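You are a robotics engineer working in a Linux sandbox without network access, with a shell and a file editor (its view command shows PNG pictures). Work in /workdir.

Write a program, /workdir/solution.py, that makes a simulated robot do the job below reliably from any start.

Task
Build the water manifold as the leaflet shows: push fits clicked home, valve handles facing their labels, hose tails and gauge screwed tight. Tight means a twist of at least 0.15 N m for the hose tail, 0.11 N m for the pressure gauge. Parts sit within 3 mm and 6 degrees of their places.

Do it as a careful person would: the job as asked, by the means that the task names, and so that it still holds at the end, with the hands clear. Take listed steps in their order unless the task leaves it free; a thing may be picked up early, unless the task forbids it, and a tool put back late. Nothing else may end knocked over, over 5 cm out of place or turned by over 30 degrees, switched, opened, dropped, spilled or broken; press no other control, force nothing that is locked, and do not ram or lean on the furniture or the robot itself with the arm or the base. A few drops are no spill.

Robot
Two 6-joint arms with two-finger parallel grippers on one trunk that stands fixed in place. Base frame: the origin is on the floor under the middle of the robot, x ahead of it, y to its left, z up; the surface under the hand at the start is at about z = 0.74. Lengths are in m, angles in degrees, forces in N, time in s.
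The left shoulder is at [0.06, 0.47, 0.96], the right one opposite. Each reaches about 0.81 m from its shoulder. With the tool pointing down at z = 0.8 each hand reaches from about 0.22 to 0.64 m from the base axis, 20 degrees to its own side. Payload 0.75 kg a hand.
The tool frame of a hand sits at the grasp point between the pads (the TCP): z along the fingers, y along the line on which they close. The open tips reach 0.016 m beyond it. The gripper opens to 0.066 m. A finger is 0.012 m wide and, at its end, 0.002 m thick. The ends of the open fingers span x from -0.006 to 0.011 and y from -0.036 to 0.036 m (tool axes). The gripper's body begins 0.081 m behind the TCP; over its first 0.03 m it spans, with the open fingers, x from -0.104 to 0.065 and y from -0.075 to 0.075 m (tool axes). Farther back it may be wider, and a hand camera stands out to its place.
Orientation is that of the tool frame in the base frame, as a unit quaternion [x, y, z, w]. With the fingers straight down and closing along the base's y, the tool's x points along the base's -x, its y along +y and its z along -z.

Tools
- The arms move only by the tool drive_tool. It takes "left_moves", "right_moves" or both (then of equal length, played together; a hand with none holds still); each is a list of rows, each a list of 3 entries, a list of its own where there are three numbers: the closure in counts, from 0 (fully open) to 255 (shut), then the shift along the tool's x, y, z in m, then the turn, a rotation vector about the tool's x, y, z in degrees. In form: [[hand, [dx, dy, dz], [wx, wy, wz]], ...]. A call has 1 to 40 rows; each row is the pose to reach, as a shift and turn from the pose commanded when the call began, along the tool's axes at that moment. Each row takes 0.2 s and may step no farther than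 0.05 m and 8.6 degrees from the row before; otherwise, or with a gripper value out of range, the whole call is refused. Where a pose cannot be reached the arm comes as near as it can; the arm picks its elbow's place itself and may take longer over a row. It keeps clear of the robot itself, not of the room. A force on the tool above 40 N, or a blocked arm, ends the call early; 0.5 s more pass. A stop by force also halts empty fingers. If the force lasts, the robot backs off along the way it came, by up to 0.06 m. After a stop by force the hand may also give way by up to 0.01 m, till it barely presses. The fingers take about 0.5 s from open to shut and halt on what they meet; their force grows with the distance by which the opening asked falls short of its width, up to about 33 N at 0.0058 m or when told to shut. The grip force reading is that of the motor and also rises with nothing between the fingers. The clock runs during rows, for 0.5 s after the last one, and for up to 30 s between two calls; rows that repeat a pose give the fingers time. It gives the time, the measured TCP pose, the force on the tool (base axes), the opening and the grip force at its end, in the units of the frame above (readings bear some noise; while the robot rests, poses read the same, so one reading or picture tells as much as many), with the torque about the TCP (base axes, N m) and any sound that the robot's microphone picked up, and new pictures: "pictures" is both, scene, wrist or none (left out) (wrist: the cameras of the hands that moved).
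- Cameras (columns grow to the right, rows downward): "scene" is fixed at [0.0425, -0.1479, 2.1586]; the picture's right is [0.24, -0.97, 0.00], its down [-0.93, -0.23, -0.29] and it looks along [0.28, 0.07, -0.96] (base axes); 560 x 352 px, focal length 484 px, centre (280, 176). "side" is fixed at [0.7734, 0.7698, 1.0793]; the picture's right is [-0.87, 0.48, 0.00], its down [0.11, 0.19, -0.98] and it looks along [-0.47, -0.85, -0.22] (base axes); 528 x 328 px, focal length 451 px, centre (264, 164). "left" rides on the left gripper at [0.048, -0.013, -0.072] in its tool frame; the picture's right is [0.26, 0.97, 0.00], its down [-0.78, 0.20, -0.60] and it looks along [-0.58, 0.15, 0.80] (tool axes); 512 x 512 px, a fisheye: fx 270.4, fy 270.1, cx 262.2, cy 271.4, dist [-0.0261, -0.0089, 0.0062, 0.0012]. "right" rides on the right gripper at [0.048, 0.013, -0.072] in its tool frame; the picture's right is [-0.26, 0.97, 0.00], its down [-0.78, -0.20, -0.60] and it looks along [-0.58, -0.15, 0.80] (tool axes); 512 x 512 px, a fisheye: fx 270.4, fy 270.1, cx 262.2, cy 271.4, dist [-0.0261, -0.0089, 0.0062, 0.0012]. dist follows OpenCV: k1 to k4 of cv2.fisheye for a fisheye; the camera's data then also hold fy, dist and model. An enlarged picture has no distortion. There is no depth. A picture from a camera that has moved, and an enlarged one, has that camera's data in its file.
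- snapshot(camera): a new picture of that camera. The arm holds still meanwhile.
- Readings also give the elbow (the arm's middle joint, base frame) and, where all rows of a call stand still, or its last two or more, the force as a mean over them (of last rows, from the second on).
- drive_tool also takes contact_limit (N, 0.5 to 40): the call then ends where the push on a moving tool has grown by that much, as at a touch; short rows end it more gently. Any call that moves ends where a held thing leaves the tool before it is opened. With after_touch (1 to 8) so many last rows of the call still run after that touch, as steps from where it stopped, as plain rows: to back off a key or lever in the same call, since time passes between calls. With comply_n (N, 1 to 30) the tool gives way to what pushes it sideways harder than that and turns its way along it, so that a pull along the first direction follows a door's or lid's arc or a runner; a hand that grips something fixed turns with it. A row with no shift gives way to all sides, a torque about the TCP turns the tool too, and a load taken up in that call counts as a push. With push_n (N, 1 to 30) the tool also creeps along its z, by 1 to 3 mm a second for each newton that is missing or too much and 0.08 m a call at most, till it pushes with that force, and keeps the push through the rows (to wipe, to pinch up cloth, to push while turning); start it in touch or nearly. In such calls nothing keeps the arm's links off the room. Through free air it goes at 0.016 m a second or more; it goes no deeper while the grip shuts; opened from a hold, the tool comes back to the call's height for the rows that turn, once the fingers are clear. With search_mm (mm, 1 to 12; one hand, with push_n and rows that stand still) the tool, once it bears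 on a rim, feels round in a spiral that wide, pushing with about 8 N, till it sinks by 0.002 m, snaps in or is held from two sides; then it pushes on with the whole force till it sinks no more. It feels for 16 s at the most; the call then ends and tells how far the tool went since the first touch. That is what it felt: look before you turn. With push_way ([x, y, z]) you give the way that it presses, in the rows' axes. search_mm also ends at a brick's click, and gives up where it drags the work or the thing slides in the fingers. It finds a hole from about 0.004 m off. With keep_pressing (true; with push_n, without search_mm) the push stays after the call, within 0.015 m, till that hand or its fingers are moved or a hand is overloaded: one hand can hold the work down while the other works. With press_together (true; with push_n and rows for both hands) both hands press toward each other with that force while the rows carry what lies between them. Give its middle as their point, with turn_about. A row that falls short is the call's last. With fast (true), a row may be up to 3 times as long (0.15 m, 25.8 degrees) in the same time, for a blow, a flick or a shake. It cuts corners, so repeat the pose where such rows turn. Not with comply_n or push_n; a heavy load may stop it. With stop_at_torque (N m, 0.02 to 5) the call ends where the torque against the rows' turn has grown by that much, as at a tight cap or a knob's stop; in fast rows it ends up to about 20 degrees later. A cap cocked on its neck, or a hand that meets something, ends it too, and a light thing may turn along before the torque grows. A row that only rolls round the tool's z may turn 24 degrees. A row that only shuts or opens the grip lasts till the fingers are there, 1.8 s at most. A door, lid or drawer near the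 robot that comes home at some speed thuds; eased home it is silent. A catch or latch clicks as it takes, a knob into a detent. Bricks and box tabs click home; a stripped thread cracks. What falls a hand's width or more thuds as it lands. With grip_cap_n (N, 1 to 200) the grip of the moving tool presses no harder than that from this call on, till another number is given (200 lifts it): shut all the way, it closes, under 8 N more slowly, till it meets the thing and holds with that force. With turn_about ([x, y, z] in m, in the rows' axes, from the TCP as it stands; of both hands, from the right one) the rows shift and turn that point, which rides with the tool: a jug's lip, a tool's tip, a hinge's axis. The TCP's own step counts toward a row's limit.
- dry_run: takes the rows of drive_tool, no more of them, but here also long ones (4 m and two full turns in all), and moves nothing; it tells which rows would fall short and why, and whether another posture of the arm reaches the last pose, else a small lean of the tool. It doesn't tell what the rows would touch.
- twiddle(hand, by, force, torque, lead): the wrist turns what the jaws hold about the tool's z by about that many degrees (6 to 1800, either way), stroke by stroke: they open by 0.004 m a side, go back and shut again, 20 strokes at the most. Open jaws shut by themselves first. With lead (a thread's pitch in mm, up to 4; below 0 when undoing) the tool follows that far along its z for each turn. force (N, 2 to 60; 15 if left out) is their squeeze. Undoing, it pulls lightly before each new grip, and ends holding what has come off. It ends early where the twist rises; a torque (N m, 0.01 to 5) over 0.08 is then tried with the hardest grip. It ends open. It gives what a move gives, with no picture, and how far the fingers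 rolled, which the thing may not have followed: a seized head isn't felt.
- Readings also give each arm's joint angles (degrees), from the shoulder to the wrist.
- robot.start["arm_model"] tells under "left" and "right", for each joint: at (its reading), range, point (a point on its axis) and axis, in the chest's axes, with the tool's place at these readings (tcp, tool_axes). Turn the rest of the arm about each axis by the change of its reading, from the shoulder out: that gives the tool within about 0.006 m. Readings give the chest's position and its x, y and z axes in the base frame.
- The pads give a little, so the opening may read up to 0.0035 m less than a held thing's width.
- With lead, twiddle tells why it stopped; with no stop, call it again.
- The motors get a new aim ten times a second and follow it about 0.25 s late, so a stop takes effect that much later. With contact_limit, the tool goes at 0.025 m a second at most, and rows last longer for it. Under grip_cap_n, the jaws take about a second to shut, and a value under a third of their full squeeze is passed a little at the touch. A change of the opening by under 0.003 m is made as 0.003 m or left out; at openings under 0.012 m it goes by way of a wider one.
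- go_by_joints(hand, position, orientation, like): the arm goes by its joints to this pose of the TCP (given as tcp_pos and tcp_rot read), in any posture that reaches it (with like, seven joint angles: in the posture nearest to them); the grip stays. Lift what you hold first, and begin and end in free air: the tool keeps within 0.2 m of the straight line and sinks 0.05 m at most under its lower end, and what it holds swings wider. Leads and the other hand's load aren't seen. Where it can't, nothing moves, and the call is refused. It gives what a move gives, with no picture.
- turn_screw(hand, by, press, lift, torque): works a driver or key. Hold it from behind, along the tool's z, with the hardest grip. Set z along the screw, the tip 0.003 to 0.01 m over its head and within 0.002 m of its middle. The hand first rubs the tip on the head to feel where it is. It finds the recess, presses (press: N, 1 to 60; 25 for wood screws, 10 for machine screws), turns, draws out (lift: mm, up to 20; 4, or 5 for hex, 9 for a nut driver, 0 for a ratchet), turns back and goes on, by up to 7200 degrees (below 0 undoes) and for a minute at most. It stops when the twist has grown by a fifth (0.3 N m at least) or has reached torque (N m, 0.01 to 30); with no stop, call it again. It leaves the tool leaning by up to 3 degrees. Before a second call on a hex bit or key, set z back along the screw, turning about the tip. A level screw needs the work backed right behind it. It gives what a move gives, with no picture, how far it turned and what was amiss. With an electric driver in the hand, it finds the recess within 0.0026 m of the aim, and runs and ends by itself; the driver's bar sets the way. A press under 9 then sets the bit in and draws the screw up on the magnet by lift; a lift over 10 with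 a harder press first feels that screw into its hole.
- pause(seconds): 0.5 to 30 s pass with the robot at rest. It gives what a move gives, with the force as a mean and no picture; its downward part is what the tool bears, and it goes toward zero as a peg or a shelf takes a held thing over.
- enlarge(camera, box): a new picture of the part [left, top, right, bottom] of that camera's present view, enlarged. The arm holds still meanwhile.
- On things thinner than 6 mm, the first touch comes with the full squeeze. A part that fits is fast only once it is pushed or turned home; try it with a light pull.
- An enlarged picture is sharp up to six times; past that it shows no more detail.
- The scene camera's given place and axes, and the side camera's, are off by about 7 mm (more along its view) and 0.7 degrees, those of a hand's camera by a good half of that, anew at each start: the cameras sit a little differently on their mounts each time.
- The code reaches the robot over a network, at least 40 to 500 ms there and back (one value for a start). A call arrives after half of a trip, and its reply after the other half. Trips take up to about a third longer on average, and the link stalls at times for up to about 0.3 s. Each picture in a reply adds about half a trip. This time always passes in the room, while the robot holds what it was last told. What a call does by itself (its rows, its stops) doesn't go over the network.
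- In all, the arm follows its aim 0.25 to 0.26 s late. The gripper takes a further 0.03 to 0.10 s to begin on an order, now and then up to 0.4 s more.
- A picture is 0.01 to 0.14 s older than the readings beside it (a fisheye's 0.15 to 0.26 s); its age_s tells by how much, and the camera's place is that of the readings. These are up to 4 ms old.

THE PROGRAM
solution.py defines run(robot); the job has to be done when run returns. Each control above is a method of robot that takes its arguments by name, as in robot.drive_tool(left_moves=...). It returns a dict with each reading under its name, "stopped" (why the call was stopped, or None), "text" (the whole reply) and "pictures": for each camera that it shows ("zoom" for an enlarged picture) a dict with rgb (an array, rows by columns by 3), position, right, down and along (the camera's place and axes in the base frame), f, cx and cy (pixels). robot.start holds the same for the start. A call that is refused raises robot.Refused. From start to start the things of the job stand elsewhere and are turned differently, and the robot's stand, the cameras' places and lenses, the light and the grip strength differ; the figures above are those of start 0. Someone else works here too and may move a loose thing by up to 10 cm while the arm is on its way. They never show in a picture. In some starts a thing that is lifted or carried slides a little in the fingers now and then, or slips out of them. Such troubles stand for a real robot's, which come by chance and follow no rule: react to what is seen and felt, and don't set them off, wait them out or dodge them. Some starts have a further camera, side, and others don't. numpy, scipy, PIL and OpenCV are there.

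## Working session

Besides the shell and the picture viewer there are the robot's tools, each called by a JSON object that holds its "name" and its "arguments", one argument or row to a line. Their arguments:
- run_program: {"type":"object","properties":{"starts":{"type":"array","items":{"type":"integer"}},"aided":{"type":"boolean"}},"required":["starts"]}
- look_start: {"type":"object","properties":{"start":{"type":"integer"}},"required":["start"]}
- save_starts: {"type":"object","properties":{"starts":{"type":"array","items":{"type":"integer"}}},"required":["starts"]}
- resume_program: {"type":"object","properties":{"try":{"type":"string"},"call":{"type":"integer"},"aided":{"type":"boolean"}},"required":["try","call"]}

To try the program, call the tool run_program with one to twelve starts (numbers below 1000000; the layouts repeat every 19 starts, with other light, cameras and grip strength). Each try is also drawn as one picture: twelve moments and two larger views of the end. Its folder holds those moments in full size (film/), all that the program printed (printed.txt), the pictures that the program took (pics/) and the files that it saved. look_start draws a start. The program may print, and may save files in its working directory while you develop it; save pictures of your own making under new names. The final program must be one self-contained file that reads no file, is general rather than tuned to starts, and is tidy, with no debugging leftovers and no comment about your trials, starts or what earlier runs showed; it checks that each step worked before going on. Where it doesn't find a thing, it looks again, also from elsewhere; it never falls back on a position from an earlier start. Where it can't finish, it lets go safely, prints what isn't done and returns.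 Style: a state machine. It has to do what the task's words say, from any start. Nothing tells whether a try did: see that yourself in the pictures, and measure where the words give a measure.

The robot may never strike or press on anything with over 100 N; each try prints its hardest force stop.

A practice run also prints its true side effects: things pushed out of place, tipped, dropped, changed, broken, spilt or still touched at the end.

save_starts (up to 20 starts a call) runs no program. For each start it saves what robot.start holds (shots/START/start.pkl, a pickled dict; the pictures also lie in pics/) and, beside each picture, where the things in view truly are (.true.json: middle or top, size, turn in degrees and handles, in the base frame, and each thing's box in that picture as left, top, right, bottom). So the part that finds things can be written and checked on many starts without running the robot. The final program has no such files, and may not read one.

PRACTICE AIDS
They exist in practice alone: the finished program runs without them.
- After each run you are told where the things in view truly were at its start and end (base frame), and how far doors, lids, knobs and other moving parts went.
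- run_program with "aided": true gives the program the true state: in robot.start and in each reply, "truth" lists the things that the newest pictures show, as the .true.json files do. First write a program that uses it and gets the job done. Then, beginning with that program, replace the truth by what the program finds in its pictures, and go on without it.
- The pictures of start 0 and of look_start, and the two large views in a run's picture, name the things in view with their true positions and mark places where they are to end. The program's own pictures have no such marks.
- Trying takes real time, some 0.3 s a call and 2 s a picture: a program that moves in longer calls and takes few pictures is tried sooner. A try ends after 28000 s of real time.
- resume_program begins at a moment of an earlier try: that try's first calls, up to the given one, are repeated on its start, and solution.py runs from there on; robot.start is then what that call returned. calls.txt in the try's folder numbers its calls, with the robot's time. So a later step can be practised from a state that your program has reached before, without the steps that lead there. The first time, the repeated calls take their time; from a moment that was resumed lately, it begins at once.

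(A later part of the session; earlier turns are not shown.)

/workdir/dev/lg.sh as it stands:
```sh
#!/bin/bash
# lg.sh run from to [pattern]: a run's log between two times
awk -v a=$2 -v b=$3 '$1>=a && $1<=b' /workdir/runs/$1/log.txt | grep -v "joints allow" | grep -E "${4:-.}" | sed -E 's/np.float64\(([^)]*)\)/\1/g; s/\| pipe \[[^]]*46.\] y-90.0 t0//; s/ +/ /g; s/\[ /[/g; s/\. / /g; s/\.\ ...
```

```bash
cd /workdir && cat src/30_models.py; ls dev/*.py | tr '\n' ' '; grep -ln "trouble" dev/t*.py
```

```text
# ------------------------------------------------------------------- the board and the parts
TABLE_EDGE, BOARD_TOP, STRIP_TOP, PLATE_TOP, PIPE_AXIS, SOCKET_TOP = -225, 12, 24, 26, 47.5, 80     # mm
SOCKET_X, SOCKET_Y = 12, (127.5, 42.5, -42.5, -127.5)
STRIPS = ((15, 250, 95, ((-70, 13.5), (0, 13.5), (70, 13.5))),      # x, y, half length, holes
          (15, -250, 95, ((-70, 8.5), (0, 8.5), (70, 8.5))),
          (-15, -320, 65, ((-40, 13.5), (40, 7))))
PIPE_FRAME = shift(SOCKET_X * MM, 0, PIPE_AXIS * MM) @ rx(-90)


def sleeve(z0, z1, r, material, frame, edge=0):
    corners = ((z0, 0), (z0, r - edge), (z0 + edge, r), (z1 - edge, r), (z1, r - edge), (z1, 0))
    return Revolved([c + (material,) for c in dict.fromkeys(corners)], frame)


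def socket_solid(y):
    profile = [(-24, 16.65, 'pvc'), (-1.2, 16.65, 'pvc'), (0, 15.5, 'pvc'), (0, 13.8, 'pvc'), (-1.1, 12.7, 'pvc'),
               (-18, 12.7, 'bore'), (-18, 0, 'bore')]
    return Revolved(profile, shift(SOCKET_X * MM, y * MM, SOCKET_TOP * MM))


def board_solids():
    solids = [cuboid((-55, 55), (-190, 190), (BOARD_TOP, PLATE_TOP), 'wood'),
              cuboid((-185, 145), (-400, 400), (0, BOARD_TOP), 'board'),
              Revolved([(-167.5, 15.2, 'pvc'), (166, 15.2, 'pvc')], PIPE_FRAME),
              sleeve(166, 186, 18.6, 'blue', PIPE_FRAME, 1.5), sleeve(-185.5, -167.5, 18.6, 'pvc', PIPE_FRAME, 1.5),
              sleeve(78, 92, 16.4, 'steel', PIPE_FRAME), sleeve(-92, -78, 16.4, 'steel', PIPE_FRAME)]
    for y, label in zip(SOCKET_Y, ('red', 'blue', 'yellow', 'white')):
        solids += [cuboid((-48, -28), (y - 35, y + 35), (PLATE_TOP, PLATE_TOP + 0.2), label),
                   sleeve(y - 28.2, y + 28.2, 16.7, 'pvc', PIPE_FRAME), socket_solid(y)]
    for x, y, half, holes in STRIPS:
        solids.append(cuboid((x - half, x + half), (y - 20, y + 20), (BOARD_TOP, STRIP_TOP), 'wood'))
        solids += [Revolved([(STRIP_TOP + 0.05, r, 'hole'), (STRIP_TOP + 0.05, 0, 'hole')],
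                            shift((x + along) * MM, y * MM)) for along, r in holes]
    return solids


BOARD = board_solids()
TABLE = [cuboid((TABLE_EDGE, 580), (-620, 615), (-30, 0), 'table')]
CLEATS = [((x * x0, x * x1), (y * y0, y * y1), (0, 22)) for x in (-1, 1) for y in (-1, 1)
          for x0, x1, y0, y1 in ((55, 66, 160, 201), (25, 55, 190, 201))]
TRIM = [cuboid(*cleat, 'cleat') for cleat in CLEATS]
TRIM += [cuboid((-20, 44), (y - 7, y + 7), (PLATE_TOP, PLATE_TOP + 1), 'white') for y in (-85, 85)]
LEAFLET = (0, 2), (-212, 212), (0, 302)     # about the middle of its foot, before it leans back
LEAFLET_LEAN = 30
SUPPORTS = [box((TABLE_EDGE, 580), (-620, 615), (-60, 0)), box((-185, 145), (-400, 400), (-60, BOARD_TOP)),
            box((-55, 55), (-190, 190), (0, PLATE_TOP))]
SUPPORTS += [box((x - half, x + half), (y - 20, y + 20), (0, STRIP_TOP)) for x, y, half, _ in STRIPS]
SUPPORTS += [box((x * 25, x * 67), (y * 160, y * 202), (0, 21)) for x in (-1, 1) for y in (-1, 1)]
FIXTURES = SUPPORTS + [drum(-186, 186, 18).moved(PIPE_FRAME), box((-600, 900), (640, 900), (-60, 900))]
FIXTURES += [drum(PIPE_AXIS, SOCKET_TOP, 16.6).moved(shift(SOCKET_X * MM, y * MM)) for y in SOCKET_Y]


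DIRECTIONS = np.array([rz(137.5 * k)[:3, :3] @ (np.sqrt(1 - z * z), 0, z)
                       for k, z in enumerate(np.linspace(-1, 1, 150))])      # spread evenly over a sphere


def ground(xy, margin):
    """The height of what parts may rest on, with its raised areas grown by the margin."""
    height = np.max([(np.abs(xy - b.frame[:2, 3]) < b.half[:2] + margin).all(-1) * (b.frame[2, 3] + b.half[2])
                     for b in SUPPORTS], 0)
    for x, y, _, holes in STRIPS:
        for along, r in holes:
            height[norm(xy - np.array([x + along, y]) * MM, axis=-1) < r * MM - margin] = BOARD_TOP * MM
    return height


class Kind:
    """A kind of part. Its frame has z along its axis, pointing up once it is fitted, and its origin
    at its lower end. Sizes are given in mm.

    hull: (z0, z1, r) of the drums that contain it. stations: (z, r, cost) of the places to grip it.
    lying: (tilt, roll) of the ways it rests on its side. seat: how deep it goes into or over the
    part below it. squeeze: the force to hold it with.
    """

    def __init__(self, name, family, solids, hull, stations, lying, seat, squeeze=200, handle=(), backs=(0, 4, 8, 11)):
        self.name, self.family, self.solids, self.squeeze = name, family, solids, squeeze
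        self.length, self.seat = hull[-1][1] * MM, seat * MM
        self.radius = max(r for _, _, r in hull) * MM
        self.stations, self.backs = np.array(stations) * [MM, MM, 1], np.array(backs) * MM
        self.blocks = [drum(*d) for d in hull] + [box(*b) for b in handle]
        self.is_round = not handle
        self.middle = np.array([0, 0, self.length / 2])
        self.size = np.hypot(self.length / 2, self.radius) + 0.005 * bool(handle)
        ring = rad(np.arange(0, 360, 15))
        rims = [(r * np.cos(a), r * np.sin(a), z) for z0, z1, r in hull
                for z in np.linspace(z0, z1, 2 + int((z1 - z0) / 8)) for a in ring]
        self.corners = np.array(rims + [c for b in handle for c in itertools.product(*b)]) * MM
        self.upright = self.resting(shift())
        self.lying = [self.resting(ry(tilt) @ rz(roll)) for tilt, roll in lying]
        self.rests = [self.upright, self.resting(ry(180))] + self.lying
        self.rests += [self.resting(ry(90) @ rz(roll)) for roll in (-75, -38, 0, 38, 75) if handle]
        self.count = 3 if family in ('washer', 'tail') else 1
        self.templates = {}

    def resting(self, T):
        """The part, turned by T, on the plane z = 0 with its middle over the origin."""
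        x, y, _ = apply(T, self.middle)
        return shift(-x, -y, -apply(T, self.corners)[:, 2].min()) @ T

    def reversed(self, T):
        return T @ shift(z=self.length) @ ry(180)

    def rarity(self, T):
        """A small count against the ways in which a part seldom rests."""
        propped = not self.is_round and T[2, 0] < -0.1
        return 0.1 * (propped or T[2, 2] < (0.9 if self.family in ('washer', 'gauge') else -0.9))

    def template(self, T):
        """The points of the surface that show in a camera that sees the part at T: places, materials, weights."""
        k = (DIRECTIONS @ (inv(T)[:3, 3] - self.middle)).argmax()
        if k not in self.templates:
            far, step = 1.0, self.size / 13
            u, v = np.mgrid[-13:14, -13:14].reshape(2, -1) * step
            way = DIRECTIONS[k]
            eye = shift(*self.middle) @ rz(heading(way)) @ ry(180 + deg(np.arccos(way[2]))) @ shift(z=-far)
            rays = unit(np.c_[u, v, 0 * u + far])
            depth, mat, _ = cast([(self.solids, inv(eye))], rays)
            i = np.flatnonzero(mat)
            telling = np.isin(mat[i], [MAT[m] for m in ('red', 'blue', 'yellow')]) & (self.family != 'adaptor')
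            self.templates[k] = apply(eye, rays[i] * depth[i, None]), mat[i], (1 + telling) * (step / MM) ** 2
        return self.templates[k]


def riser_kind(colour, n):
    profile = [(15, 0, 'bore'), (15, 10.1, 'bore'), (0, 10.1, 'bore'), (0, 11.45, 'pvc'), (0.9, 12.35, 'pvc'),
               (n - 33.2, 12.35, 'pvc'), (n - 20.9, 12.35, colour), (n - 0.9, 12.35, 'pvc'), (n, 11.45, 'pvc'),
               (n, 10.1, 'pvc'), (n - 15, 10.1, 'bore'), (n - 15, 0, 'bore')]
    stations = [(z, 12.5, abs(z - 0.5 * n - 8) / 60) for z in np.arange(n - 11, 10, -11)]
    return Kind(colour + ' riser', 'riser', [Revolved(profile)], [(0, n, 12.5)], stations, [(90, 0)], 18)


def valve_kind(colour):
    profile = [(18, 0, 'bore'), (18, 12.7, 'bore'), (1.1, 12.7, 'bore'), (0, 13.8, 'pvc'), (0, 15.5, 'pvc'),
               (1.2, 16.65, 'pvc'), (18.3, 16.65, 'pvc'), (22.1, 19.45, 'pvc'), (44.2, 19.45, 'pvc'), (50.9, 12.9, 'pvc'),
               (62.3, 12.9, 'pvc'), (63.1, 12.1, 'pvc'), (63.1, 9, 'pvc'), (48, 9, 'bore'), (48, 0, 'bore')]
    handle = (-35.6, -27.9), (-4.8, 4.8), (12.8, 55.2)
    solids = [Revolved(profile), cuboid(*handle, colour),
              Revolved([(17, 7.8, colour), (27.9, 7.8, colour)], shift(z=34 * MM) @ ry(-90))]
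    return Kind(colour + ' valve', 'valve', solids, [(0, 20, 16.7), (20, 45.5, 19.5), (45.5, 49, 16.5), (49, 63, 13)],
                [(33, 19.5, 0), (58, 12.9, 0.8), (61, 12.9, 1.4), (9, 16.7, 0.8), (4, 16.7, 1.3)], [(90, 116), (90, -116)], 18,
                handle=[handle, ((-28, -18), (-7.5, 7.5), (26.5, 41.5))])


RISERS = [riser_kind('red', 55), riser_kind('blue', 72), riser_kind('yellow', 90)]
VALVES = [valve_kind(colour) for colour in ('red', 'blue', 'yellow')]
ADAPTOR = Kind('gauge adaptor', 'adaptor', [Revolved(
    [(0, 0, 'blue'), (0, 11.5, 'blue'), (1, 12.45, 'blue'), (18.5, 12.45, 'blue'), (18.5, 16.65, 'blue'),
     (43.5, 16.65, 'blue'), (44.3, 15.9, 'blue'), (44.3, 10.4, 'blue'), (44.3, 6.25, 'brass'), (32, 6.25, 'black'),
     (32, 0, 'blue')])],
    [(0, 18.5, 12.5), (18.5, 44.3, 16.7)], [(33, 16.7, 0), (27, 16.7, 0.1), (9, 12.5, 1)], [(90, 0)], 18)
WASHER = Kind('strainer washer', 'washer', [Revolved(
    [(0, 0, 'steel'), (0, 4.75, 'steel'), (2.2, 7.38, 'steel'), (10.45, 7.38, 'steel'), (10.45, 11.3, 'black'),
     (11.15, 12, 'black'), (17.3, 12, 'black'), (18, 11.3, 'black'), (18, 7.2, 'black'), (17.3, 6.5, 'black'),
     (10.9, 6.5, 'black'), (10.9, 0, 'mesh')])],
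    [(0, 2.2, 5), (2.2, 10.5, 7.4), (10.5, 18, 12)], [(14.5, 12, 0)], [(67, 0)], 10.45, squeeze=3, backs=(9, 11, 12.5))
WEDGED = [rz(azimuth + 20 * k) @ shift(MM, 0, 14.5 * MM) @ ry(tilt) @ shift(*-WASHER.middle)
          for k, tilt in enumerate((28, 46)) for azimuth in range(0, 360, 40)]      # a washer caught askew over its seat
TAIL = Kind('hose tail', 'tail', [Revolved(
    [(15.2, 0, 'shade'), (15.2, 13.45, 'shade'), (0, 13.45, 'shade'), (0, 16.8, 'grey'), (1.2, 18.2, 'grey'),
     (17.8, 18.2, 'grey'), (19.1, 17.2, 'grey'), (19.1, 6.4, 'grey'), (26.3, 6.4, 'grey'), (26.3, 7.6, 'grey'),
     (33.2, 6.25, 'grey'), (33.2, 7.6, 'grey'), (40.2, 6.25, 'grey'), (40.2, 7.6, 'grey'), (46.9, 6.25, 'grey'),
     (46.9, 4.8, 'grey'), (35, 4.8, 'shade'), (35, 0, 'shade')])],
    [(0, 19, 18.2), (19, 44, 7.6), (44, 47, 6.3)], [(10, 18, 0), (33, 7.5, 0.8)], [(111, 0)], 16.1)
GAUGE = Kind('pressure gauge', 'gauge', [Revolved(
    [(0, 0, 'brass'), (0, 5, 'brass'), (1, 6, 'brass'), (9.6, 6, 'brass'), (9.6, 8.7, 'brass'), (16, 8.7, 'brass'),
     (16, 19.5, 'black'), (17.5, 21, 'black'), (34.5, 21, 'black'), (36.3, 19.2, 'black'), (36.3, 0, 'white')])],
    [(0, 9.6, 6), (9.6, 16, 9.5), (16, 36.3, 21)], [(27, 21, 0)], [(90, 0), (47, 0)], 8)
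KINDS = RISERS + [ADAPTOR] + VALVES + [WASHER, TAIL, GAUGE]


# ---------------------------------------------------------------------------------- the hand
WIDEST = 0.066
FINGER = ((15, (-1.1, 9), 0, 1), (-35, (-18.6, 19), 4.7, 18.2),      # z, x range, inner face, thickness
          (-50, (-24, 29), 6.1, 24), (-81, (-24, 29), 6.1, 24))


def finger_solids(opening, sections=FINGER, grow=1.0):
    y = opening / MM / 2
    return [Convex([(x + np.sign(x - 4) * grow, side * (y + face), z + grow) for z, xs, inner, thick in sections
                    for x in xs for face in (inner - grow, inner + thick + grow)], 'finger') for side in (-1, 1)]


def hand_spheres():
    """Groups of spheres (x, y, z, r, jaw) that cover the hand; those with a jaw ride with that finger."""
    def row(a, b, n):
        return list(np.linspace(a, b, n))
    groups = []
    for s in (-1, 1):
        groups.append([p for x0, x1 in ((-5, -5), (2.5, 3), (10, 11)) for p in
                       row((x0, s, 15, 1, s), (x1, 5 * s, -4, 4.5, s), 5)])
        groups.append([p for x0, x1 in ((-6, -16), (3, 2), (11, 21)) for p in
                       row((x0, 7.5 * s, -11, 7, s), (x1, 17 * s, -45, 13, s), 4)]
                      + [(x, 18 * s, -66, 16, s) for x in (-11, 13)])
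        groups.append([(x, s * y, -94, 21, 0) for x in (-15, 12) for y in (12, 37, 62)])
    groups.append([(54, y, -76, 15, 0) for y in (-13, 13)] + [(36, 0, -84, 14, 0)])
    groups.append([(x, y, z, 21, 0) for x, z in ((-100, -111), (-75, -122)) for y in (-11, 11)]
                  + [(-45, 0, -128, 22, 0)])
    groups.append([(-5, 0, -122, 32, 0), (0, 0, -160, 46, 0), (0, 0, -200, 46, 0)])
    return [np.array(group, float) * [MM, MM, MM, MM, 1] for group in groups]


def finger_faces():
    """Groups of points on the inner faces of the fingers, which come nearest to what they grip."""
    (z0, xs0, inner0, _), (z1, xs1, inner1, _) = FINGER[:2]
    rows = np.linspace((z0, inner0, *xs0), (z1, inner1, *xs1), 12)
    return [np.array([(x * MM, s * inner * MM, z * MM, 0, s) for z, inner, *xs in rows for x in np.linspace(*xs, 4)])
            for s in (-1, 1)]


HAND, FACES = hand_spheres(), finger_faces()


def tidy(kind, T):
    """The same pose, with a round part turned about its axis so that its y is level."""
    if not kind.is_round:
        return T
    tilt = angle_between(T[:3, 2], [0, 0, 1])
    return shift(*T[:3, 3]) @ rz(heading(T[:3, 2])) @ ry(tilt) @ rz(-heading(T[:3, 2]) * (tilt < 20))


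def at_rest(kind, T, margin):
    """The pose in which a part that is let down as at T comes to rest, with its middle over the same point."""
    x, y, _ = apply(T, kind.middle)
    turned = pose(T[:3, :3], (0, 0, 0))
    tilts = np.array([rx(a) @ ry(b) for a in (0, -2, 2) for b in (0, -2, 2)])
    for _ in range(14):
        trials = (tilts @ turned)[:, :3, :3]
        points = np.einsum('nij,kj->nki', trials, kind.corners - kind.middle)
        heights = (ground(points[..., :2] + [x, y], margin) - points[..., 2]).max(1)
        k = (heights + 0.12 * MM * norm(tilts[:, :2, 2], axis=1) / rad(2)).argmin()
        turned = tilts[k] @ turned
        if k == 0:
            break
    return shift(x, y, heights[k]) @ turned @ shift(*-kind.middle)


def upright_to(T, place):
    """The place, turned about its axis to be as near to T as it can."""
    turned = (inv(place) @ T)[:2, :2]
    return place @ rz(deg(np.arctan2(turned[1, 0] - turned[0, 1], turned[0, 0] + turned[1, 1])))


dev/EXP.py dev/at.py dev/base.py dev/bundle.py dev/cases.py dev/data.py dev/dbg.py dev/ed.py dev/exp_squash.py dev/exp_twist.py dev/fit.py dev/log.py dev/mv.py dev/pick.py dev/pm.py dev/shapes.py dev/sol.py dev/t1.py dev/t10.py dev/t11.py dev/t12.py dev/t13.py dev/t14.py dev/t15.py dev/t16.py dev/t17.py dev/t18.py dev/t19.py dev/t2.py dev/t20.py dev/t21.py dev/t22.py dev/t23.py dev/t24.py dev/t25.py dev/t26.py dev/t27.py dev/t28.py dev/t29.py dev/t3.py dev/t30.py dev/t31.py dev/t32.py dev/t33.py dev/t34.py dev/t35.py dev/t36.py dev/t37.py dev/t38.py dev/t39.py dev/t4.py dev/t40.py dev/t41.py dev/t42.py dev/t43.py dev/t44.py dev/t45.py dev/t46.py dev/t47.py dev/t48.py dev/t49.py dev/t5.py dev/t50.py dev/t51.py dev/t52.py dev/t53.py dev/t6.py dev/t60.py dev/t61.py dev/t62.py dev/t63.py dev/t64.py dev/t65.py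 dev/t66.py dev/t67.py dev/t68.py dev/t69.py dev/t7.py dev/t70.py dev/t8.py dev/t9.py dev/thr.py dev/truth.py dev/wm.py dev/world.py dev/x1.py dev/x2.py dev/x3.py dev/x4.py dev/x5.py dev/x6.py dev/x7.py dev/x8.py dev/t37.py
dev/t43.py
dev/t64.py
dev/t67.py
dev/t68.py
```

```bash
cd /workdir && bash dev/lg.sh 038_start6010 150 700 "TROUBLE|==|survey|pick |held|STOP|path|TEXT|locate|again|truth|set down" 200 | head -120
```

```text
 156.4 TEXT heard: snap
 160.4 truth | pipe [12 -43 107] y255 t0 mine [12 -42 107]
 160.4 == leg gauge adaptor 4.6 right True [92 -173 29] [12 -128 62]
 160.4 ## pick gauge adaptor
 168.1 locate gauge adaptor [(1.4, 0.8), (1.36, 0.79)] 0.59 [-0.1 -1 0.5] [0.2 -0.1 0.2]
 168.1 truth | adaptor [91 -173 29] y228 t90 mine [92 -174 29]
 173.3 pick gauge adaptor right width 0.0334 0.0322 33.2
 175.2 held gauge adaptor 0.92 238 [-0.7 -0.3 0.6] [0 0.8 0.2]
 175.2 path 2 top 0.22 0.1
 185.5 held gauge adaptor 0.7 200 [0.2 0.2 -0.2] [-0 -0.8 -0.2]
 194.5 TEXT heard: snap
 198.8 truth | adaptor [12 -128 84] y-58 t1 mine [12 -128 84]
 198.8 == leg red valve 7.0 left True [23 397 31] [12 128 99]
 198.8 ## pick red valve
 213.4 locate red valve [(1.53, 0.87)] 0.66 [0 0.2 1.4] [-0.1 -1.3 -0 ]
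 213.4 truth | valve [30 398 28] y106 t90 mine [23 397 33]
 219.4 pick red valve left width 0.039 0.0367 33.0
 221.1 held red valve 0.85 244 [1 0.1 -0.4] [-0.3 0.5 -0.4]
 221.1 path 2 top 0.22 0.1
 229.2 held red valve 0.92 127 [0.1 0 0 ] [0.1 0.1 0 ]
 239.1 TEXT heard: snap
 243.1 truth | pipe [12 127 89] y180 t0 | valve [15 120 130] y112 t0 mine [12 128 130]
 264.7 truth | pipe [12 127 89] y180 t0 | valve [4 127 130] y3 t0 mine [12 128 130]
 264.7 == leg blue valve 7.9 left True [-145 144 32] [12 42 116]
 264.7 ## pick blue valve
 277.9 locate blue valve [(1.17, 0.77)] 0.4 [0.6 1.1 -0.2] [1.1 0.5 0.3]
 277.9 truth | valve [-149 151 28] y207 t90 mine [-145 146 31]
 283.1 pick blue valve left width 0.039 0.0367 32.7
 284.8 held blue valve 0.78 345 [0.1 -0 -2.2] [-0.5 0.3 -0.1]
 284.8 path 2 top 0.27 0.1
 293.6 held blue valve 0.87 210 [0 -0.1 -0 ] [-0.2 0.1 0 ]
 302.5 TEXT heard: snap
 306.5 truth | pipe [12 42 98] y258 t0 | valve [15 50 147] y247 t0 mine [12 42 148]
 311.5 truth | pipe [12 42 98] y258 t0 | valve [15 50 147] y247 t0 mine [12 42 148]
 332.5 truth | pipe [11 42 98] y258 t0 | valve [4 42 148] y1 t1 mine [12 42 148]
 332.5 == leg yellow valve 9.3 left True [102 180 31] [12 -42 134]
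 332.5 ## pick yellow valve
 332.5 path 3 top 0.26 0.1
 358.0 locate yellow valve [(1.38, 0.81)] 0.57 [0.1 0.3 1.2] [0.2 -0.2 0.6]
 358.0 truth | valve [107 185 28] y138 t90 mine [102 180 33]
 364.9 pick yellow valve left width 0.0334 0.0317 32.8
 366.6 held yellow valve 0.94 401 [0.8 -0.1 -0.1] [-1.1 0.6 -1.1]
 366.6 path 3 top 0.26 0.2
 371.7 STOP stopped in row 7 (left hand): the held thing left the tool; the commanded pose is now the measured one
 371.7 TEXT heard: thud
 371.7 TROUBLE the left arm was stopped in row 7 (left hand): the held thing left the tool; the commanded pose is now the measured one
 373.0 ## survey yellow valve
 375.5 survey 13 missing ['yellow valve']
 391.5 TROUBLE there is no way to take it
 394.3 ## survey yellow valve
 396.8 survey 13 missing ['yellow valve']
 426.7 == leg yellow valve 9.5 left True [34 205 41] [12 -42 134]
 426.7 ## pick yellow valve
 450.4 locate yellow valve [(0.85, 0.36), (0.81, 0.31), (0.76, 0.3), (0.65, 0.35), (0.63, 0.33)] 0.5 [1.4 0.2 0.4] [-1.3 -0.3 2.1]
 450.4 again [(0.84, 0.36), (0.28, 0.22)] 0.48 [1.3 0.6 0.8] [-0.8 -1.8 2.4]
 450.4 truth | valve [24 207 47] y12 t31 mine [35 205 42]
 457.3 pick yellow valve left width 0.0334 0.0286 32.8
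 459.0 held yellow valve 0.27 342 [1.6 -0.6 -0.4] [1.1 -8.7 1.6]
 459.0 held yellow valve 0.28 340 [2.1 -0.3 3.6] [2.2 -13.6 1.6]
 459.0 TROUBLE the yellow valve is not seen in the hand
 459.0 path 1 top 0.09 0.1
 464.8 set down [-0.3 -0.4 0.3] [2.2 -0.5 0.3]
 467.9 ## survey yellow valve
 470.5 survey 14 missing []
 470.5 == leg yellow valve 5.0 left True [32 198 56] [12 -42 134]
 470.5 ## pick yellow valve
 482.7 locate yellow valve [(0.53, 0.29), (0.49, 0.32)] 0.24 [-0.9 1.4 -1 ] [1.2 2.5 10.3]
 482.7 again [(0.71, 0.36), (0.64, 0.33), (0.49, 0.34)] 0.47 [-1.2 1.8 -10.1] [-93 16.2 3.4]
 482.7 truth | valve [23 207 47] y13 t30 mine [30 199 46]
 482.7 locate yellow valve [(0.73, 0.37)] 0.46 [-0.3 -0.8 0.1] [-1.6 -2.1 0.5]
 482.7 again [(0.75, 0.34), (0.75, 0.39), (0.73, 0.33)] 0.53 [1.6 7.4 -2.2] [175.3 -16.4 -31.5]
 482.7 TROUBLE the yellow valve is not where it was seen
 489.1 ## survey yellow valve
 492.9 survey 14 missing []
 492.9 == leg yellow valve 5.0 left True [32 197 56] [12 -42 134]
 492.9 ## pick yellow valve
 505.2 locate yellow valve [(0.92, 0.42), (0.67, 0.36)] 0.52 [-0 7.7 -3.9] [-7.3 0.3 -1.4]
 505.2 again [(0.93, 0.4), (0.92, 0.45), (0.58, 0.29)] 0.53 [-0.6 6.1 -5.5] [-6 -0.6 -5.8]
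 505.2 truth | valve [23 207 47] y13 t30 mine [31 203 51]
 505.2 locate yellow valve [(0.9, 0.42)] 0.48 [-0.8 -1.2 -0.4] [1.6 -2.3 -0.7]
 505.2 again [(0.92, 0.37), (0.91, 0.4), (0.9, 0.36)] 0.59 [2.3 -2.4 -8.2] [-81.8 5.9 14 ]
 505.2 truth | valve [23 207 47] y13 t30 mine [33 201 43]
 505.2 locate yellow valve [(0.93, 0.37)] 0.56 [-0.1 0.7 0.8] [0.3 0.1 0.6]
 505.2 again [(0.96, 0.38), (0.89, 0.41), (0.66, 0.37)] 0.58 [-0.2 1.3 1.4] [0.7 0.2 0.9]
 505.2 truth | valve [23 207 47] y13 t30 mine [33 202 44]
 517.2 locate yellow valve [(0.78, 0.35)] 0.43 [-1.7 -1.9 2 ] [-5.7 -4.3 -10.1]
 517.2 again [(1.13, 0.44), (0.83, 0.37), (-0.04, 0.17)] 0.71 [39.5 -232.4 -1.1] [60.1 79.6 72.1]
 517.2 truth mine [73 -30 43]
 517.2 locate yellow valve [(-0.6, 0.42)] -1.02 [-1.7 -1.3 -0.5] [1.9 -1.4 -0.2]
 517.2 again [(-0.68, 0.38)] -1.05 [-1.7 -1.1 -0.5] [2.4 -1.4 16.7]
 517.2 TROUBLE the yellow valve is not where it was seen
 520.3 ## survey yellow valve
 524.4 survey 13 missing ['yellow valve']
 540.8 TROUBLE there is no way to take it
 543.1 ## survey yellow valve
 545.6 survey 14 missing []
 545.6 == leg yellow valve 4.1 left True [35 209 51] [12 -42 134]
 545.6 ## pick yellow valve
 558.0 locate yellow valve [(0.76, 0.34), (0.75, 0.34), (0.69, 0.32), (0.57, 0.4), (0.53, 0.35)] 0.45 [0.6 6.5 -0.6] [7.2 4.4 -5.6]
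 558.0 again [(0.91, 0.43), (0.83, 0.41), (-0.13, 0.13)] 0.6 [-1.9 -0.2 -6 ] [-141.3 -86.8 -2.6]
 558.0 truth | valve [23 207 47] y13 t30 mine [33 208 45]
 564.8 locate yellow valve [(0.48, 0.41)] 0.17 [-0.1 -0.1 -0.9] [-0.7 -0.6 -0.2]
 564.8 again [(0.48, 0.4), (-0.17, 0.0), (-0.24, 0.0)] 0.17 [-0.2 -0.2 -1.2] [-0.6 -1.9 5.2]
 564.8 truth | valve [23 207 47] y13 t30 mine [33 208 44]
 570.6 locate yellow valve [(0.65, 0.34)] 0.41 [-0.9 -3.2 1.1] [1.9 1.2 3.5]
 570.6 again [(0.81, 0.32), (0.58, 0.29), (0.32, 0.23)] 0.51 [-2.4 -13.9 -0.4] [66.8 31.8 -28.2]
 570.6 TROUBLE the yellow valve is not where it was seen
 574.8 ## survey yellow valve
 578.5 survey 14 missing []
 578.5 == leg yellow valve 5.0 left True [32 197 56] [12 -42 134]
 578.5 ## pick yellow valve
 590.7 locate yellow valve [(0.95, 0.44), (0.68, 0.36), (0.46, 0.31)] 0.52 [-0.2 7.8 -4.2] [-7.1 0 -1.4]
 590.7 again [(0.97, 0.44), (0.91, 0.45), (0.53, 0.28)] 0.53 [-0.1 8.8 -6.1] [-0.1 -0.4 -1.3]
 590.7 truth | valve [23 207 47] y13 t30 mine [32 206 50]
 590.7 locate yellow valve [(0.97, 0.43)] 0.54 [-0.9 0.5 -0.3] [4.7 -3.3 3.1]
 590.7 again [(1.09, 0.5), (0.98, 0.38), (0.68, 0.34)] 0.59 [-0.5 2.6 -1.3] [14.8 -4.4 10.7]
 590.7 truth | valve [23 207 47] y13 t30 mine [31 209 49]
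 602.5 TROUBLE the fingers did not close on the yellow valve
 605.3 ## survey yellow valve
 607.8 survey 14 missing []
```

```bash
cd /workdir && cat dev/t68.py dev/t67.py dev/t64.py | head -120; cat dev/world.py | head -60; cat src/60_survey.py
```

```text
from world import *
arms,plan,d=dumped('032_start3053/trouble567.pkl')
print([(p.kind.name,(p.middle*1000).round()) for p in plan.parts if p.state=='loose'], (plan.leaflet[0].frame[:3,3]*1000).round(), arms[1].board[:3,3])
ck=pickle.load(open('/workdir/runs/032_start3053/ck9.pkl','rb'))
T0=[T for n,T,st,o in ck['parts'] if 'washer' in n and st=='loose'][0]
m=apply(T0,WASHER.middle); print(T0.round(3),m)
p=Part(WASHER,T0); plan.parts.append(p); slot=SLOTS[9]
for tilt in (0,8,14,16,20,24):
 for least in (-1.8,):
  sol.LEAST_GAP=least*MM; out=[]
  for dx,dz in ((0,0),(-.7,.4),(-1.5,0),(0,-1),(1,0)):
    p.T=shift(0.154+dx*MM,-0.167,0.0115+dz*MM)@ry(tilt)@shift(*-m)@T0; leg=plan.route(p,slot.target); out.append(round(float(leg.cost),1))
    if leg.arm and (dx,dz)==(0,0):
        tool,q,w,o=plan.grip(leg.arm,p,leg.place,leg.place is slot.target)
        print('  ',p.T[:3,2].round(2),leg.place is slot.target,tool[:3,2].round(2),tool[:3,1].round(2),q.round(),w,round(o,4),[(i,round(clearance(tool[None],o,[b])[0]*1000,1)) for i,b in enumerate(SUPPORTS+plan.obstacles(p)) if clearance(tool[None],o,[b])[0]<0.003])
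  print(tilt,least,out)
from world import *
arms,plan,d=dumped('032_start3053/trouble567.pkl')
print([(p.kind.name,(p.middle*1000).round()) for p in plan.parts if p.state=='loose'], (plan.leaflet[0].frame[:3,3]*1000).round())
ck=pickle.load(open('/workdir/runs/032_start3053/ck9.pkl','rb'))
T=[T for n,T,st,o in ck['parts'] if 'washer' in n and st=='loose'][0]; print(T.round(3))
p=Part(WASHER,T); plan.parts.append(p); slot=SLOTS[9]
for least in (-1.8,-2.5,-3.2,-4):
  sol.LEAST_GAP=least*MM; out=[]
  for dx,dz in ((0,0),(-.7,.4),(-1.5,0),(-1.5,-.5),(1,0)):
    p.T=shift(dx*MM,0,dz*MM)@T; leg=plan.route(p,slot.target); out.append(round(float(leg.cost),1))
    if leg.arm and dx==0:
        tool,q,w,o=plan.grip(leg.arm,p,leg.place,leg.place is slot.target)
        print('  ',tool[:3,2].round(2),tool[:3,1].round(2),q.round(),w,round(o,4),[(i,round(clearance(tool[None],o,[b])[0]*1000,1)) for i,b in enumerate(SUPPORTS+plan.obstacles(p)) if clearance(tool[None],o,[b])[0]<0.003])
  print(least,out)
from world import *
arms,plan,d=dumped('028_start17/trouble196.pkl')
import data
p=Part(ADAPTOR,shift(.162,-.293,.0167)@rz(90)@pose(ADAPTOR.lying[0][:3,:3],(0,0,0))@shift(*-ADAPTOR.middle)); plan.parts=[x for x in plan.parts if x.kind is not ADAPTOR]+[p]
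for yaw in (75,90,105,270):
    p.T=shift(.162,-.293,.0167)@rz(yaw)@pose(ADAPTOR.lying[0][:3,:3],(0,0,0))@shift(*-ADAPTOR.middle)
    leg=plan.route(p,SLOTS[3].target); print(yaw,round(leg.cost,1),leg.arm and leg.arm.side,leg.arm and leg.place[:3,3])
    if leg.arm:
        tool,q,w,o=plan.grip(leg.arm,p,leg.place,False); print('  ',tool[:3,2].round(2),tool[:3,1].round(2),q.round(),w,o)
from truth import *
import t18,sol
sol.log=lambda *a:None
WORLDS=pickle.load(open('/workdir/dev/worlds.pkl','rb')); OWN={k.name:k for k in KINDS}
def leaflet_blocks(L): return [box((0,30),(-215,215),(-10,305)).moved(L)]
PL={}
def world(s):
    w=WORLDS[s]; arms=[Arm(t18.fake(s),side,w['B']) for side in('left','right')]
    plan=PL.setdefault(0,None) or Planner(arms); PL[0]=plan; plan.arms=arms; plan.leaflet=leaflet_blocks(w['L']); plan.parts=[Part(OWN[n],T) for n,T in w['parts']]
    for a in arms: a.q=PARKED.copy()
    return arms,plan
def dumped(path):
    d=pickle.load(open(path if path.startswith('/') else '/workdir/runs/'+path,'rb')); arms,plan=world(0)
    for a,(side,q,board,offsets,opening,mount) in zip(arms,d['arms']): a.q,a.board,a.offsets,a.opening,a.mount=q,board,offsets,opening,mount
    plan.leaflet=[Block(f,h) for f,h in d['leaflet']]; plan.parts=[]
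    for n,T,st in d['parts']: p=Part(OWN[n],T); p.state=st; plan.parts.append(p)
    return arms,plan,d
SLOTS=[x for st in leaflet_steps() for x in st]
# ------------------------------------------------------------------- the view from overhead
TABLE_HEIGHT = 0.74
WORK_AREA = (-0.24, 0.26), (-0.52, 0.52)
DETAIL = 0.8 * MM       # the size of a pixel on the table, in the stitched picture


def find_board(view):
    """The board's pose in the frame of a fixed camera, or None."""
    fits = []
    for y, x in itertools.product((0, 0.06, -0.06, 0.12, -0.12, 0.18, -0.18), (0.49, 0.43, 0.55)):
        guess = inv(view.stated) @ shift(x, y, TABLE_HEIGHT)
        doubt = spread([25, 25, 6], [0.7, 0.7, 6])
        fits.append(align([view], BOARD, guess, doubt, [(TABLE, guess)]))
        if fits[-1].share > 0.75:
            break
    best = max(fits, key=lambda fit: fit.share)
    return best.T if best.share > 0.5 else None


def level_board(view, seen):
    """The board's pose in the base frame, from its pose in a fixed camera's frame."""
    T = view.stated @ seen
    return shift(T[0, 3], T[1, 3], TABLE_HEIGHT) @ rz(heading(T[:3, 0]))


def stitched_view(robot, camera, view, seen, area=WORK_AREA):
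    """A sharp view of an area of the board, put together from enlarged pictures.

    The middle one is taken first, so that the exposure suits the board."""
    scale = np.clip(norm(seen[:3, 3]) / view.f / DETAIL, 1.5, 5)
    grid = np.array(list(itertools.product(*(np.linspace(*r, 30) for r in area), (0.02,))))
    uv = view.project(apply(seen, grid))
    uv = uv[view.shows(uv, 0)]
    if not len(uv):
        return None
    low, high = np.maximum(uv.min(0) - 4, 0).astype(int), np.minimum(uv.max(0) + 5, view.size).astype(int)
    size = tuple(((high - low) * scale).astype(int))
    focal, centre = view.focal * scale, (view.centre - low) * scale
    canvas = np.zeros(size[::-1] + (3,), np.uint8)

    def paste(tile, border):
        k = focal / tile.focal
        move = np.c_[np.diag(k), centre - 0.5 - (tile.centre - 0.5) * k]
        cv2.warpAffine(tile.rgb, move, size, canvas, cv2.INTER_LINEAR, border)

    paste(view, cv2.BORDER_REPLICATE)
    counts = np.ceil((high - low) * scale / view.size - 0.15).clip(1).astype(int)
    step = (high - low) / counts
    middles = low + step * (np.array(list(itertools.product(*map(range, counts)))) + 0.5)
    for middle in sorted(middles, key=lambda middle: norm(middle - uv.mean(0))):
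        if (np.abs(uv - middle) < step / 2).all(1).sum() > 2:
            half = view.size * ((step + 4) / view.size).max() / 2
            corner = np.clip(middle - half, 0, view.size - 2 * half)
            reply = robot.enlarge(camera=camera, box=np.r_[corner, corner + 2 * half].round().astype(int).tolist())
            paste(View(reply['pictures']['zoom']), cv2.BORDER_TRANSPARENT)
    right, down, along, position = view.stated[:3].T
    return View(dict(rgb=canvas, f=focal[0], fy=focal[1], cx=centre[0], cy=centre[1],
                     right=right, down=down, along=along, position=position))


# ------------------------------------------------------------------------- finding loose parts
DRAB = [MAT[m] for m in ('table', 'board', 'wood', 'white', 'grey', 'shade', 'black', 'steel', 'paper', 'mesh')]
MARGINS = (-1.5 * MM, 2 * MM, -4.5 * MM)      # a part close to a step may rest beside it or on its edge


def distinct(kind, poses):
    """Those of the poses that differ from the ones before them."""
    kept = []
    for T in poses:
        if all(norm(apply(T, kind.corners) - apply(other, kind.corners), axis=1).max() > 3 * MM for other in kept):
            kept.append(T)
    return kept


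def rest_doubt(kind, T, mm):
    """How a resting part may differ from its pose: mostly by a shift and a turn on the ground."""
    doubt = spread([mm, mm, 1], [3, 3, 8], inv(T) @ shift(*apply(T, kind.middle)))
    return doubt + spread(0, [0, 0, 6 * (not kind.is_round)])


def likelihood(looks, material, tint):
    """The logarithm of how likely pixels are to show a material, lit, in shadow or in glare, through that tint."""
    *rgb, hue, brightness = list(COLOURS.values())[material]
    best, seldom = np.float32(1), 1.7 if material in (MAT['table'], MAT['board']) else 1
    gain = np.exp((10 * tint[2] - tint[0] - tint[1]) / 3 + np.array([tint[0], 0, tint[1]]))
    for light, glare, rarity in ((1, 0, 0), (0.7, 0, 0.7), (0.45, 0, 1.4), (0.28, 0, 2), (1, 50, 1.4), (1, 100, 2)):
        widths = np.array([hue / (1 + glare / 70) + 0.05 * (1 - light)] * 2 + [brightness], np.float32)
        colour = (np.minimum(np.multiply(rgb, light) + glare, 255) + 12) * gain - 12
        d = (looks - features(colour if material in DRAB else np.minimum(colour, 255))) / widths
        cost = 0.5 * np.einsum('...k,...k', d, d) + np.float32(np.log(widths.prod()) + rarity * seldom)
        best = np.maximum(best, -cost)
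    return best


class Evidence:
    """For each cell of a view and each material: does it show that rather than the known bodies (-1 to 1)?

    The camera's tint is taken from the board; where little of that shows, an earlier one is used."""

    def __init__(self, view, seen, bodies, tint=None):
        self.view, self.seen, self.bodies = view, seen, bodies
        self.step = max(1, int(2.2 * MM * view.f / abs(inv(seen)[2, 3])))
        rows, columns = np.mgrid[:view.size[1]:self.step, :view.size[0]:self.step]
        uv = np.stack([columns, rows], -1) + 0.5
        self.rays = view.rays(uv)
        depth, behind, _ = cast(bodies, self.rays.reshape(-1, 3))
        behind = behind.reshape(rows.shape)
        looks = view.smooth(0.8)[1][rows, columns]
        self.open = view.shows(uv, 2 * self.step) & (behind != MAT['finger'])
        mapped, plain = self.open & (behind != MAT['unknown']), self.open & (behind == MAT['board'])
        ample = plain.sum() > 0.15 * mapped.sum()
        self.tint = np.median((looks - LOOKS[behind])[plain if ample else mapped], 0) if ample or tint is None else tint
        self.points = apply(inv(seen), self.rays * np.minimum(depth, 9).reshape(rows.shape + (1,)))
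        likely = np.array([likelihood(looks, material, self.tint) for material in MAT.values()])
        known = np.where(behind == MAT['unknown'], likely[DRAB].max(0), 1)
        for material in np.unique(behind):
            near = cv2.dilate((behind == material).astype(np.uint8), np.ones((3, 3), np.uint8))
            known = np.maximum(known, near * likely[material])
        bright = view.smooth(0.8)[1][..., 2]
        rough = cv2.GaussianBlur(np.hypot(*np.gradient(bright)), (0, 0), self.step)[rows, columns]
        even = cv2.erode((behind == MAT['table']).astype(np.uint8), np.ones((5, 5), np.uint8))
        known += even * np.clip(2 - rough * self.step / 0.011, -4, 2)
        rival = np.maximum(likely.max(0) - likely - 1, 0)
        gain = np.minimum(np.tanh((likely - known) / 2), 1 - np.tanh(rival / 5))
        self.gain = np.where(self.open, gain - 0.15, -0.15).astype(np.float32)

    def cells(self, points, materials):
        """Where the evidence for these materials at these points of the board lies in the flat table."""
        _, height, width = self.gain.shape
        column, row = np.moveaxis(self.view.project(apply(self.seen, points)) / self.step + 0.25, -1, 0).astype(int)
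        return (materials * height + row.clip(0, height - 1)) * width + column.clip(0, width - 1)

    def explain(self, solids, T):
        """Takes what a body hides out of the evidence."""
        hidden = np.isfinite(cast([(solids, self.seen @ T)], self.rays.reshape(-1, 3))[0]).reshape(self.open.shape)
        self.gain[:, hidden] = np.minimum(self.gain[:, hidden], -0.15)
        self.open = self.open & ~hidden
        self.bodies = self.bodies + [(solids, self.seen @ T)]

    def leaflet(self):
        """The leaflet's pose, from where paper gives way to table."""
        (_, side), across = np.array(LEAFLET[1]) * MM, np.linspace(-1, 1, 30)
        face = [(0, y * side, z) for y in 0.97 * across for z in (0.004, 0.01)]
        face += [(0, s * (side - d), z) for s in (-1, 1) for d in (0.005, 0.015) for z in np.linspace(0.01, 0.1, 8)]
        around = [(0, y * side, z) for y in 0.97 * across for z in (-0.006, -0.012)]
        around += [(0, s * (side + d), z) for s in (-1, 1) for d in (0.005, 0.015) for z in np.linspace(0.01, 0.1, 8)]
        signs = np.repeat([1, -1], len(face))
        best = np.array([0.2, 0, 0])
        for reach, n in (((0.08, 0.24, 18), 21), ((0.012, 0.03, 3), 9)):
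            trials = best + np.array(list(itertools.product(*(np.linspace(-r, r, n) for r in reach))))
            poses = shift(trials[:, 0], trials[:, 1]) @ rz(trials[:, 2]) @ ry(LEAFLET_LEAN)
            points = np.einsum('nij,kj->nki', poses[:, :3, :3], face + around) + poses[:, None, :3, 3]
            score = self.gain.flat[self.cells(points, MAT['paper'])] @ signs
            best, T = trials[score.argmax()], poses[score.argmax()]
        return T

    def seeds(self, kind):
        """Points around which the materials of a kind show."""
        pixels = kind.size * self.view.f / abs(inv(self.seen)[2, 3]) / self.step
        blobs, presence = {}, 0
        for rest in kind.rests:
            _, materials, weights = kind.template(self.seen @ rest)
            shares, product = np.bincount(materials, weights) / weights.sum(), 1
            for material in np.flatnonzero(shares > 0.05):
                if material not in blobs:
                    near, around = (cv2.GaussianBlur(self.gain[material].clip(0) ** 2, (0, 0), k * pixels)
                                    for k in (0.4, 1.2))
                    blobs[material] = (near - around).clip(0) + 0.003
                product = product * blobs[material] ** shares[material]
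            presence = np.maximum(presence, product * (1 - 5 * kind.rarity(rest)))
        for (low, high), values in zip(WORK_AREA, np.moveaxis(self.points, -1, 0)):
            presence *= (values > low - 0.05) & (values < high + 0.05)
        seeds = []
        while len(seeds) < 8 + 2 * kind.count and presence.max() > 0.01:
            row, column = np.unravel_index(presence.argmax(), presence.shape)
            seeds.append(self.points[row, column])
            cv2.circle(presence, (int(column), int(row)), int(pixels), 0, -1)
        return seeds

    def level(self, point, height):
        """The point at that height on the line of sight through a point."""
        eye = inv(self.seen)[:3, 3]
        return eye + (point - eye) * (height - eye[2]) / (point[2] - eye[2])

    def score(self, kind, T):
        points, materials, weights = kind.template(self.seen @ T)
        return self.gain.flat[self.cells(apply(T, points), materials)] @ weights

    def cover(self, kind, T):
        return self.score(kind, T) / kind.template(self.seen @ T)[2].sum()

    def handle(self, kind, T):
        """How well a valve's handle shows at that pose (-1 to 1); one behind the body counts neither way."""
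        points, materials, weights = kind.template(self.seen @ T)
        i = materials == kind.solids[1].mat
        return self.gain.flat[self.cells(apply(T, points[i]), materials[i])] @ weights[i] / 900

    def ring(self, T):
        """How well a washer's ring shows at that pose, before any background: a score, and the share that is black."""
        points, materials, weights = WASHER.template(self.seen @ T)
        points = apply(self.seen @ T, points)
        i = (materials == MAT['black']) & (cast(self.bodies, unit(points))[0] > norm(points, axis=1) - 2 * MM)
        red, _, bright = lookup(self.view.smooth(1.2)[1], self.view.project(points)).T
        black = weights @ (i & (red < 0.22 + max(self.tint[0], 0)) & (bright < 1.38))
        return (3 * black - 2 * weights @ i) / 1000, black / max(weights @ i, 40)

    def hides(self, kind, T):
        """The share of a part that lies behind the known bodies or outside the picture."""
        points = apply(self.seen @ T, kind.template(self.seen @ T)[0])
        behind = cast(self.bodies, unit(points))[0] < norm(points, axis=1) - 4 * MM
        return np.mean(behind | ~self.view.shows(self.view.project(points)))

    def scan(self, kind, seed):
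        """For each way to rest, the best pose of a part near a seed, by falling score."""
        grid = np.mgrid[-6:7, -6:7].reshape(2, -1).T * max(kind.size / 12, 2 * MM)
        offsets, options = np.c_[grid, 0 * grid[:, 0]], []
        for rest in kind.rests:
            middle = self.level(seed, seed[2].clip(0, PLATE_TOP * MM) + apply(rest, kind.middle)[2])
            moves = self.cells(middle + offsets, 0) - self.cells(middle, 0)
            scores = []
            for yaw in AZIMUTHS[:1 if kind.is_round and abs(rest[2, 2]) > 0.99 else None]:
                T = shift(*middle) @ rz(yaw) @ pose(rest[:3, :3], (0, 0, 0)) @ shift(*-kind.middle)
                points, materials, weights = kind.template(self.seen @ T)
                found = self.gain.take(self.cells(apply(T, points), materials) + moves[:, None], mode='clip') @ weights
                scores.append((found.max(), shift(*offsets[found.argmax()]) @ T))
            options += sorted(scores, key=lambda option: -option[0])[:1]
        return sorted(options, key=lambda option: -option[0])

    def lay(self, kind, T, margin):
        """The pose at rest that looks like T from this camera."""
        middle = apply(T, kind.middle)
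        for _ in range(3):
            rest = at_rest(kind, T, margin)
            T = shift(*self.level(middle, apply(rest, kind.middle)[2]) - apply(T, kind.middle)) @ T
        return at_rest(kind, T, margin)

    def judge(self, kind, guesses, mm):
        """Fits guesses, each a list of variants, to the edges; gives the likely poses and the best share of edges."""
        fits = []
        for variants in guesses:
            for k, T in enumerate(distinct(kind, variants)):
                fit = align([self.view], kind.solids, self.seen @ T, rest_doubt(kind, T, mm), self.bodies)
                T = tidy(kind, inv(self.seen) @ fit.T)
                fits.append((fit.share + self.cover(kind, T) - 0.02 * k - kind.rarity(T), T, fit.share))
        fits.sort(key=lambda fit: -fit[0])
        self.table = [(round(w, 2), round(s, 2)) for w, _, s in fits]  #dev
        return distinct(kind, [T for worth, T, _ in fits if worth > fits[0][0] - 0.25])[:5], fits[0][2]

    def measure(self, kind, options):
        """Judges the best poses of a scan."""
        guesses = [T for score, T in options if score >= options[0][0] - 0.3 * abs(options[0][0])][:3]
        guesses += [kind.reversed(T) for T in guesses if kind.family == 'riser']
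        return self.judge(kind, [[self.lay(kind, T, margin) for margin in MARGINS] for T in guesses], 2)

    def parts(self, wanted, mirages=()):
        """Finds loose parts of the wanted kinds (one entry for each part), the most evident first.

        Mirages are parts that a close look has not borne out; what was one twice is passed over."""
        wanted, found = list(wanted), []
        queue = [(np.inf, kind, seed, None) for kind in dict.fromkeys(wanted) for seed in self.seeds(kind)]
        while queue:
            queue.sort(key=lambda entry: entry[0])
            _, kind, seed, measured = queue.pop()
            if kind not in wanted:
                continue
            if measured is None:
                options = self.scan(kind, seed)
                worth, T = options[0]
                if self.cover(kind, T) < 0.12:
                    continue
                if not queue or worth >= queue[-1][0]:
                    measured = self.measure(kind, options)
            if measured is not None:
                (T, *_), share = measured
                worth, cover = self.score(kind, T) * share ** 2, self.cover(kind, T)
                middle = apply(T, kind.middle)
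                refuted = sum(part.kind is kind and norm(part.middle - middle) < 0.015 for part in mirages)
                if cover < 0.12 or share < 0.5 or refuted > 1 or middle[0] < TABLE_EDGE * MM:
                    continue
                if not queue or worth >= queue[-1][0]:
                    log('  found', kind.name, round(worth), round(share, 2), round(cover, 2), (apply(T, kind.middle) * 1000).round())  #dev
                    wanted.remove(kind)
                    found.append(Part(kind, *measured[0]))
                    self.explain(kind.solids, T)
                    continue
            queue.append((worth, kind, seed, measured))
        return found
```

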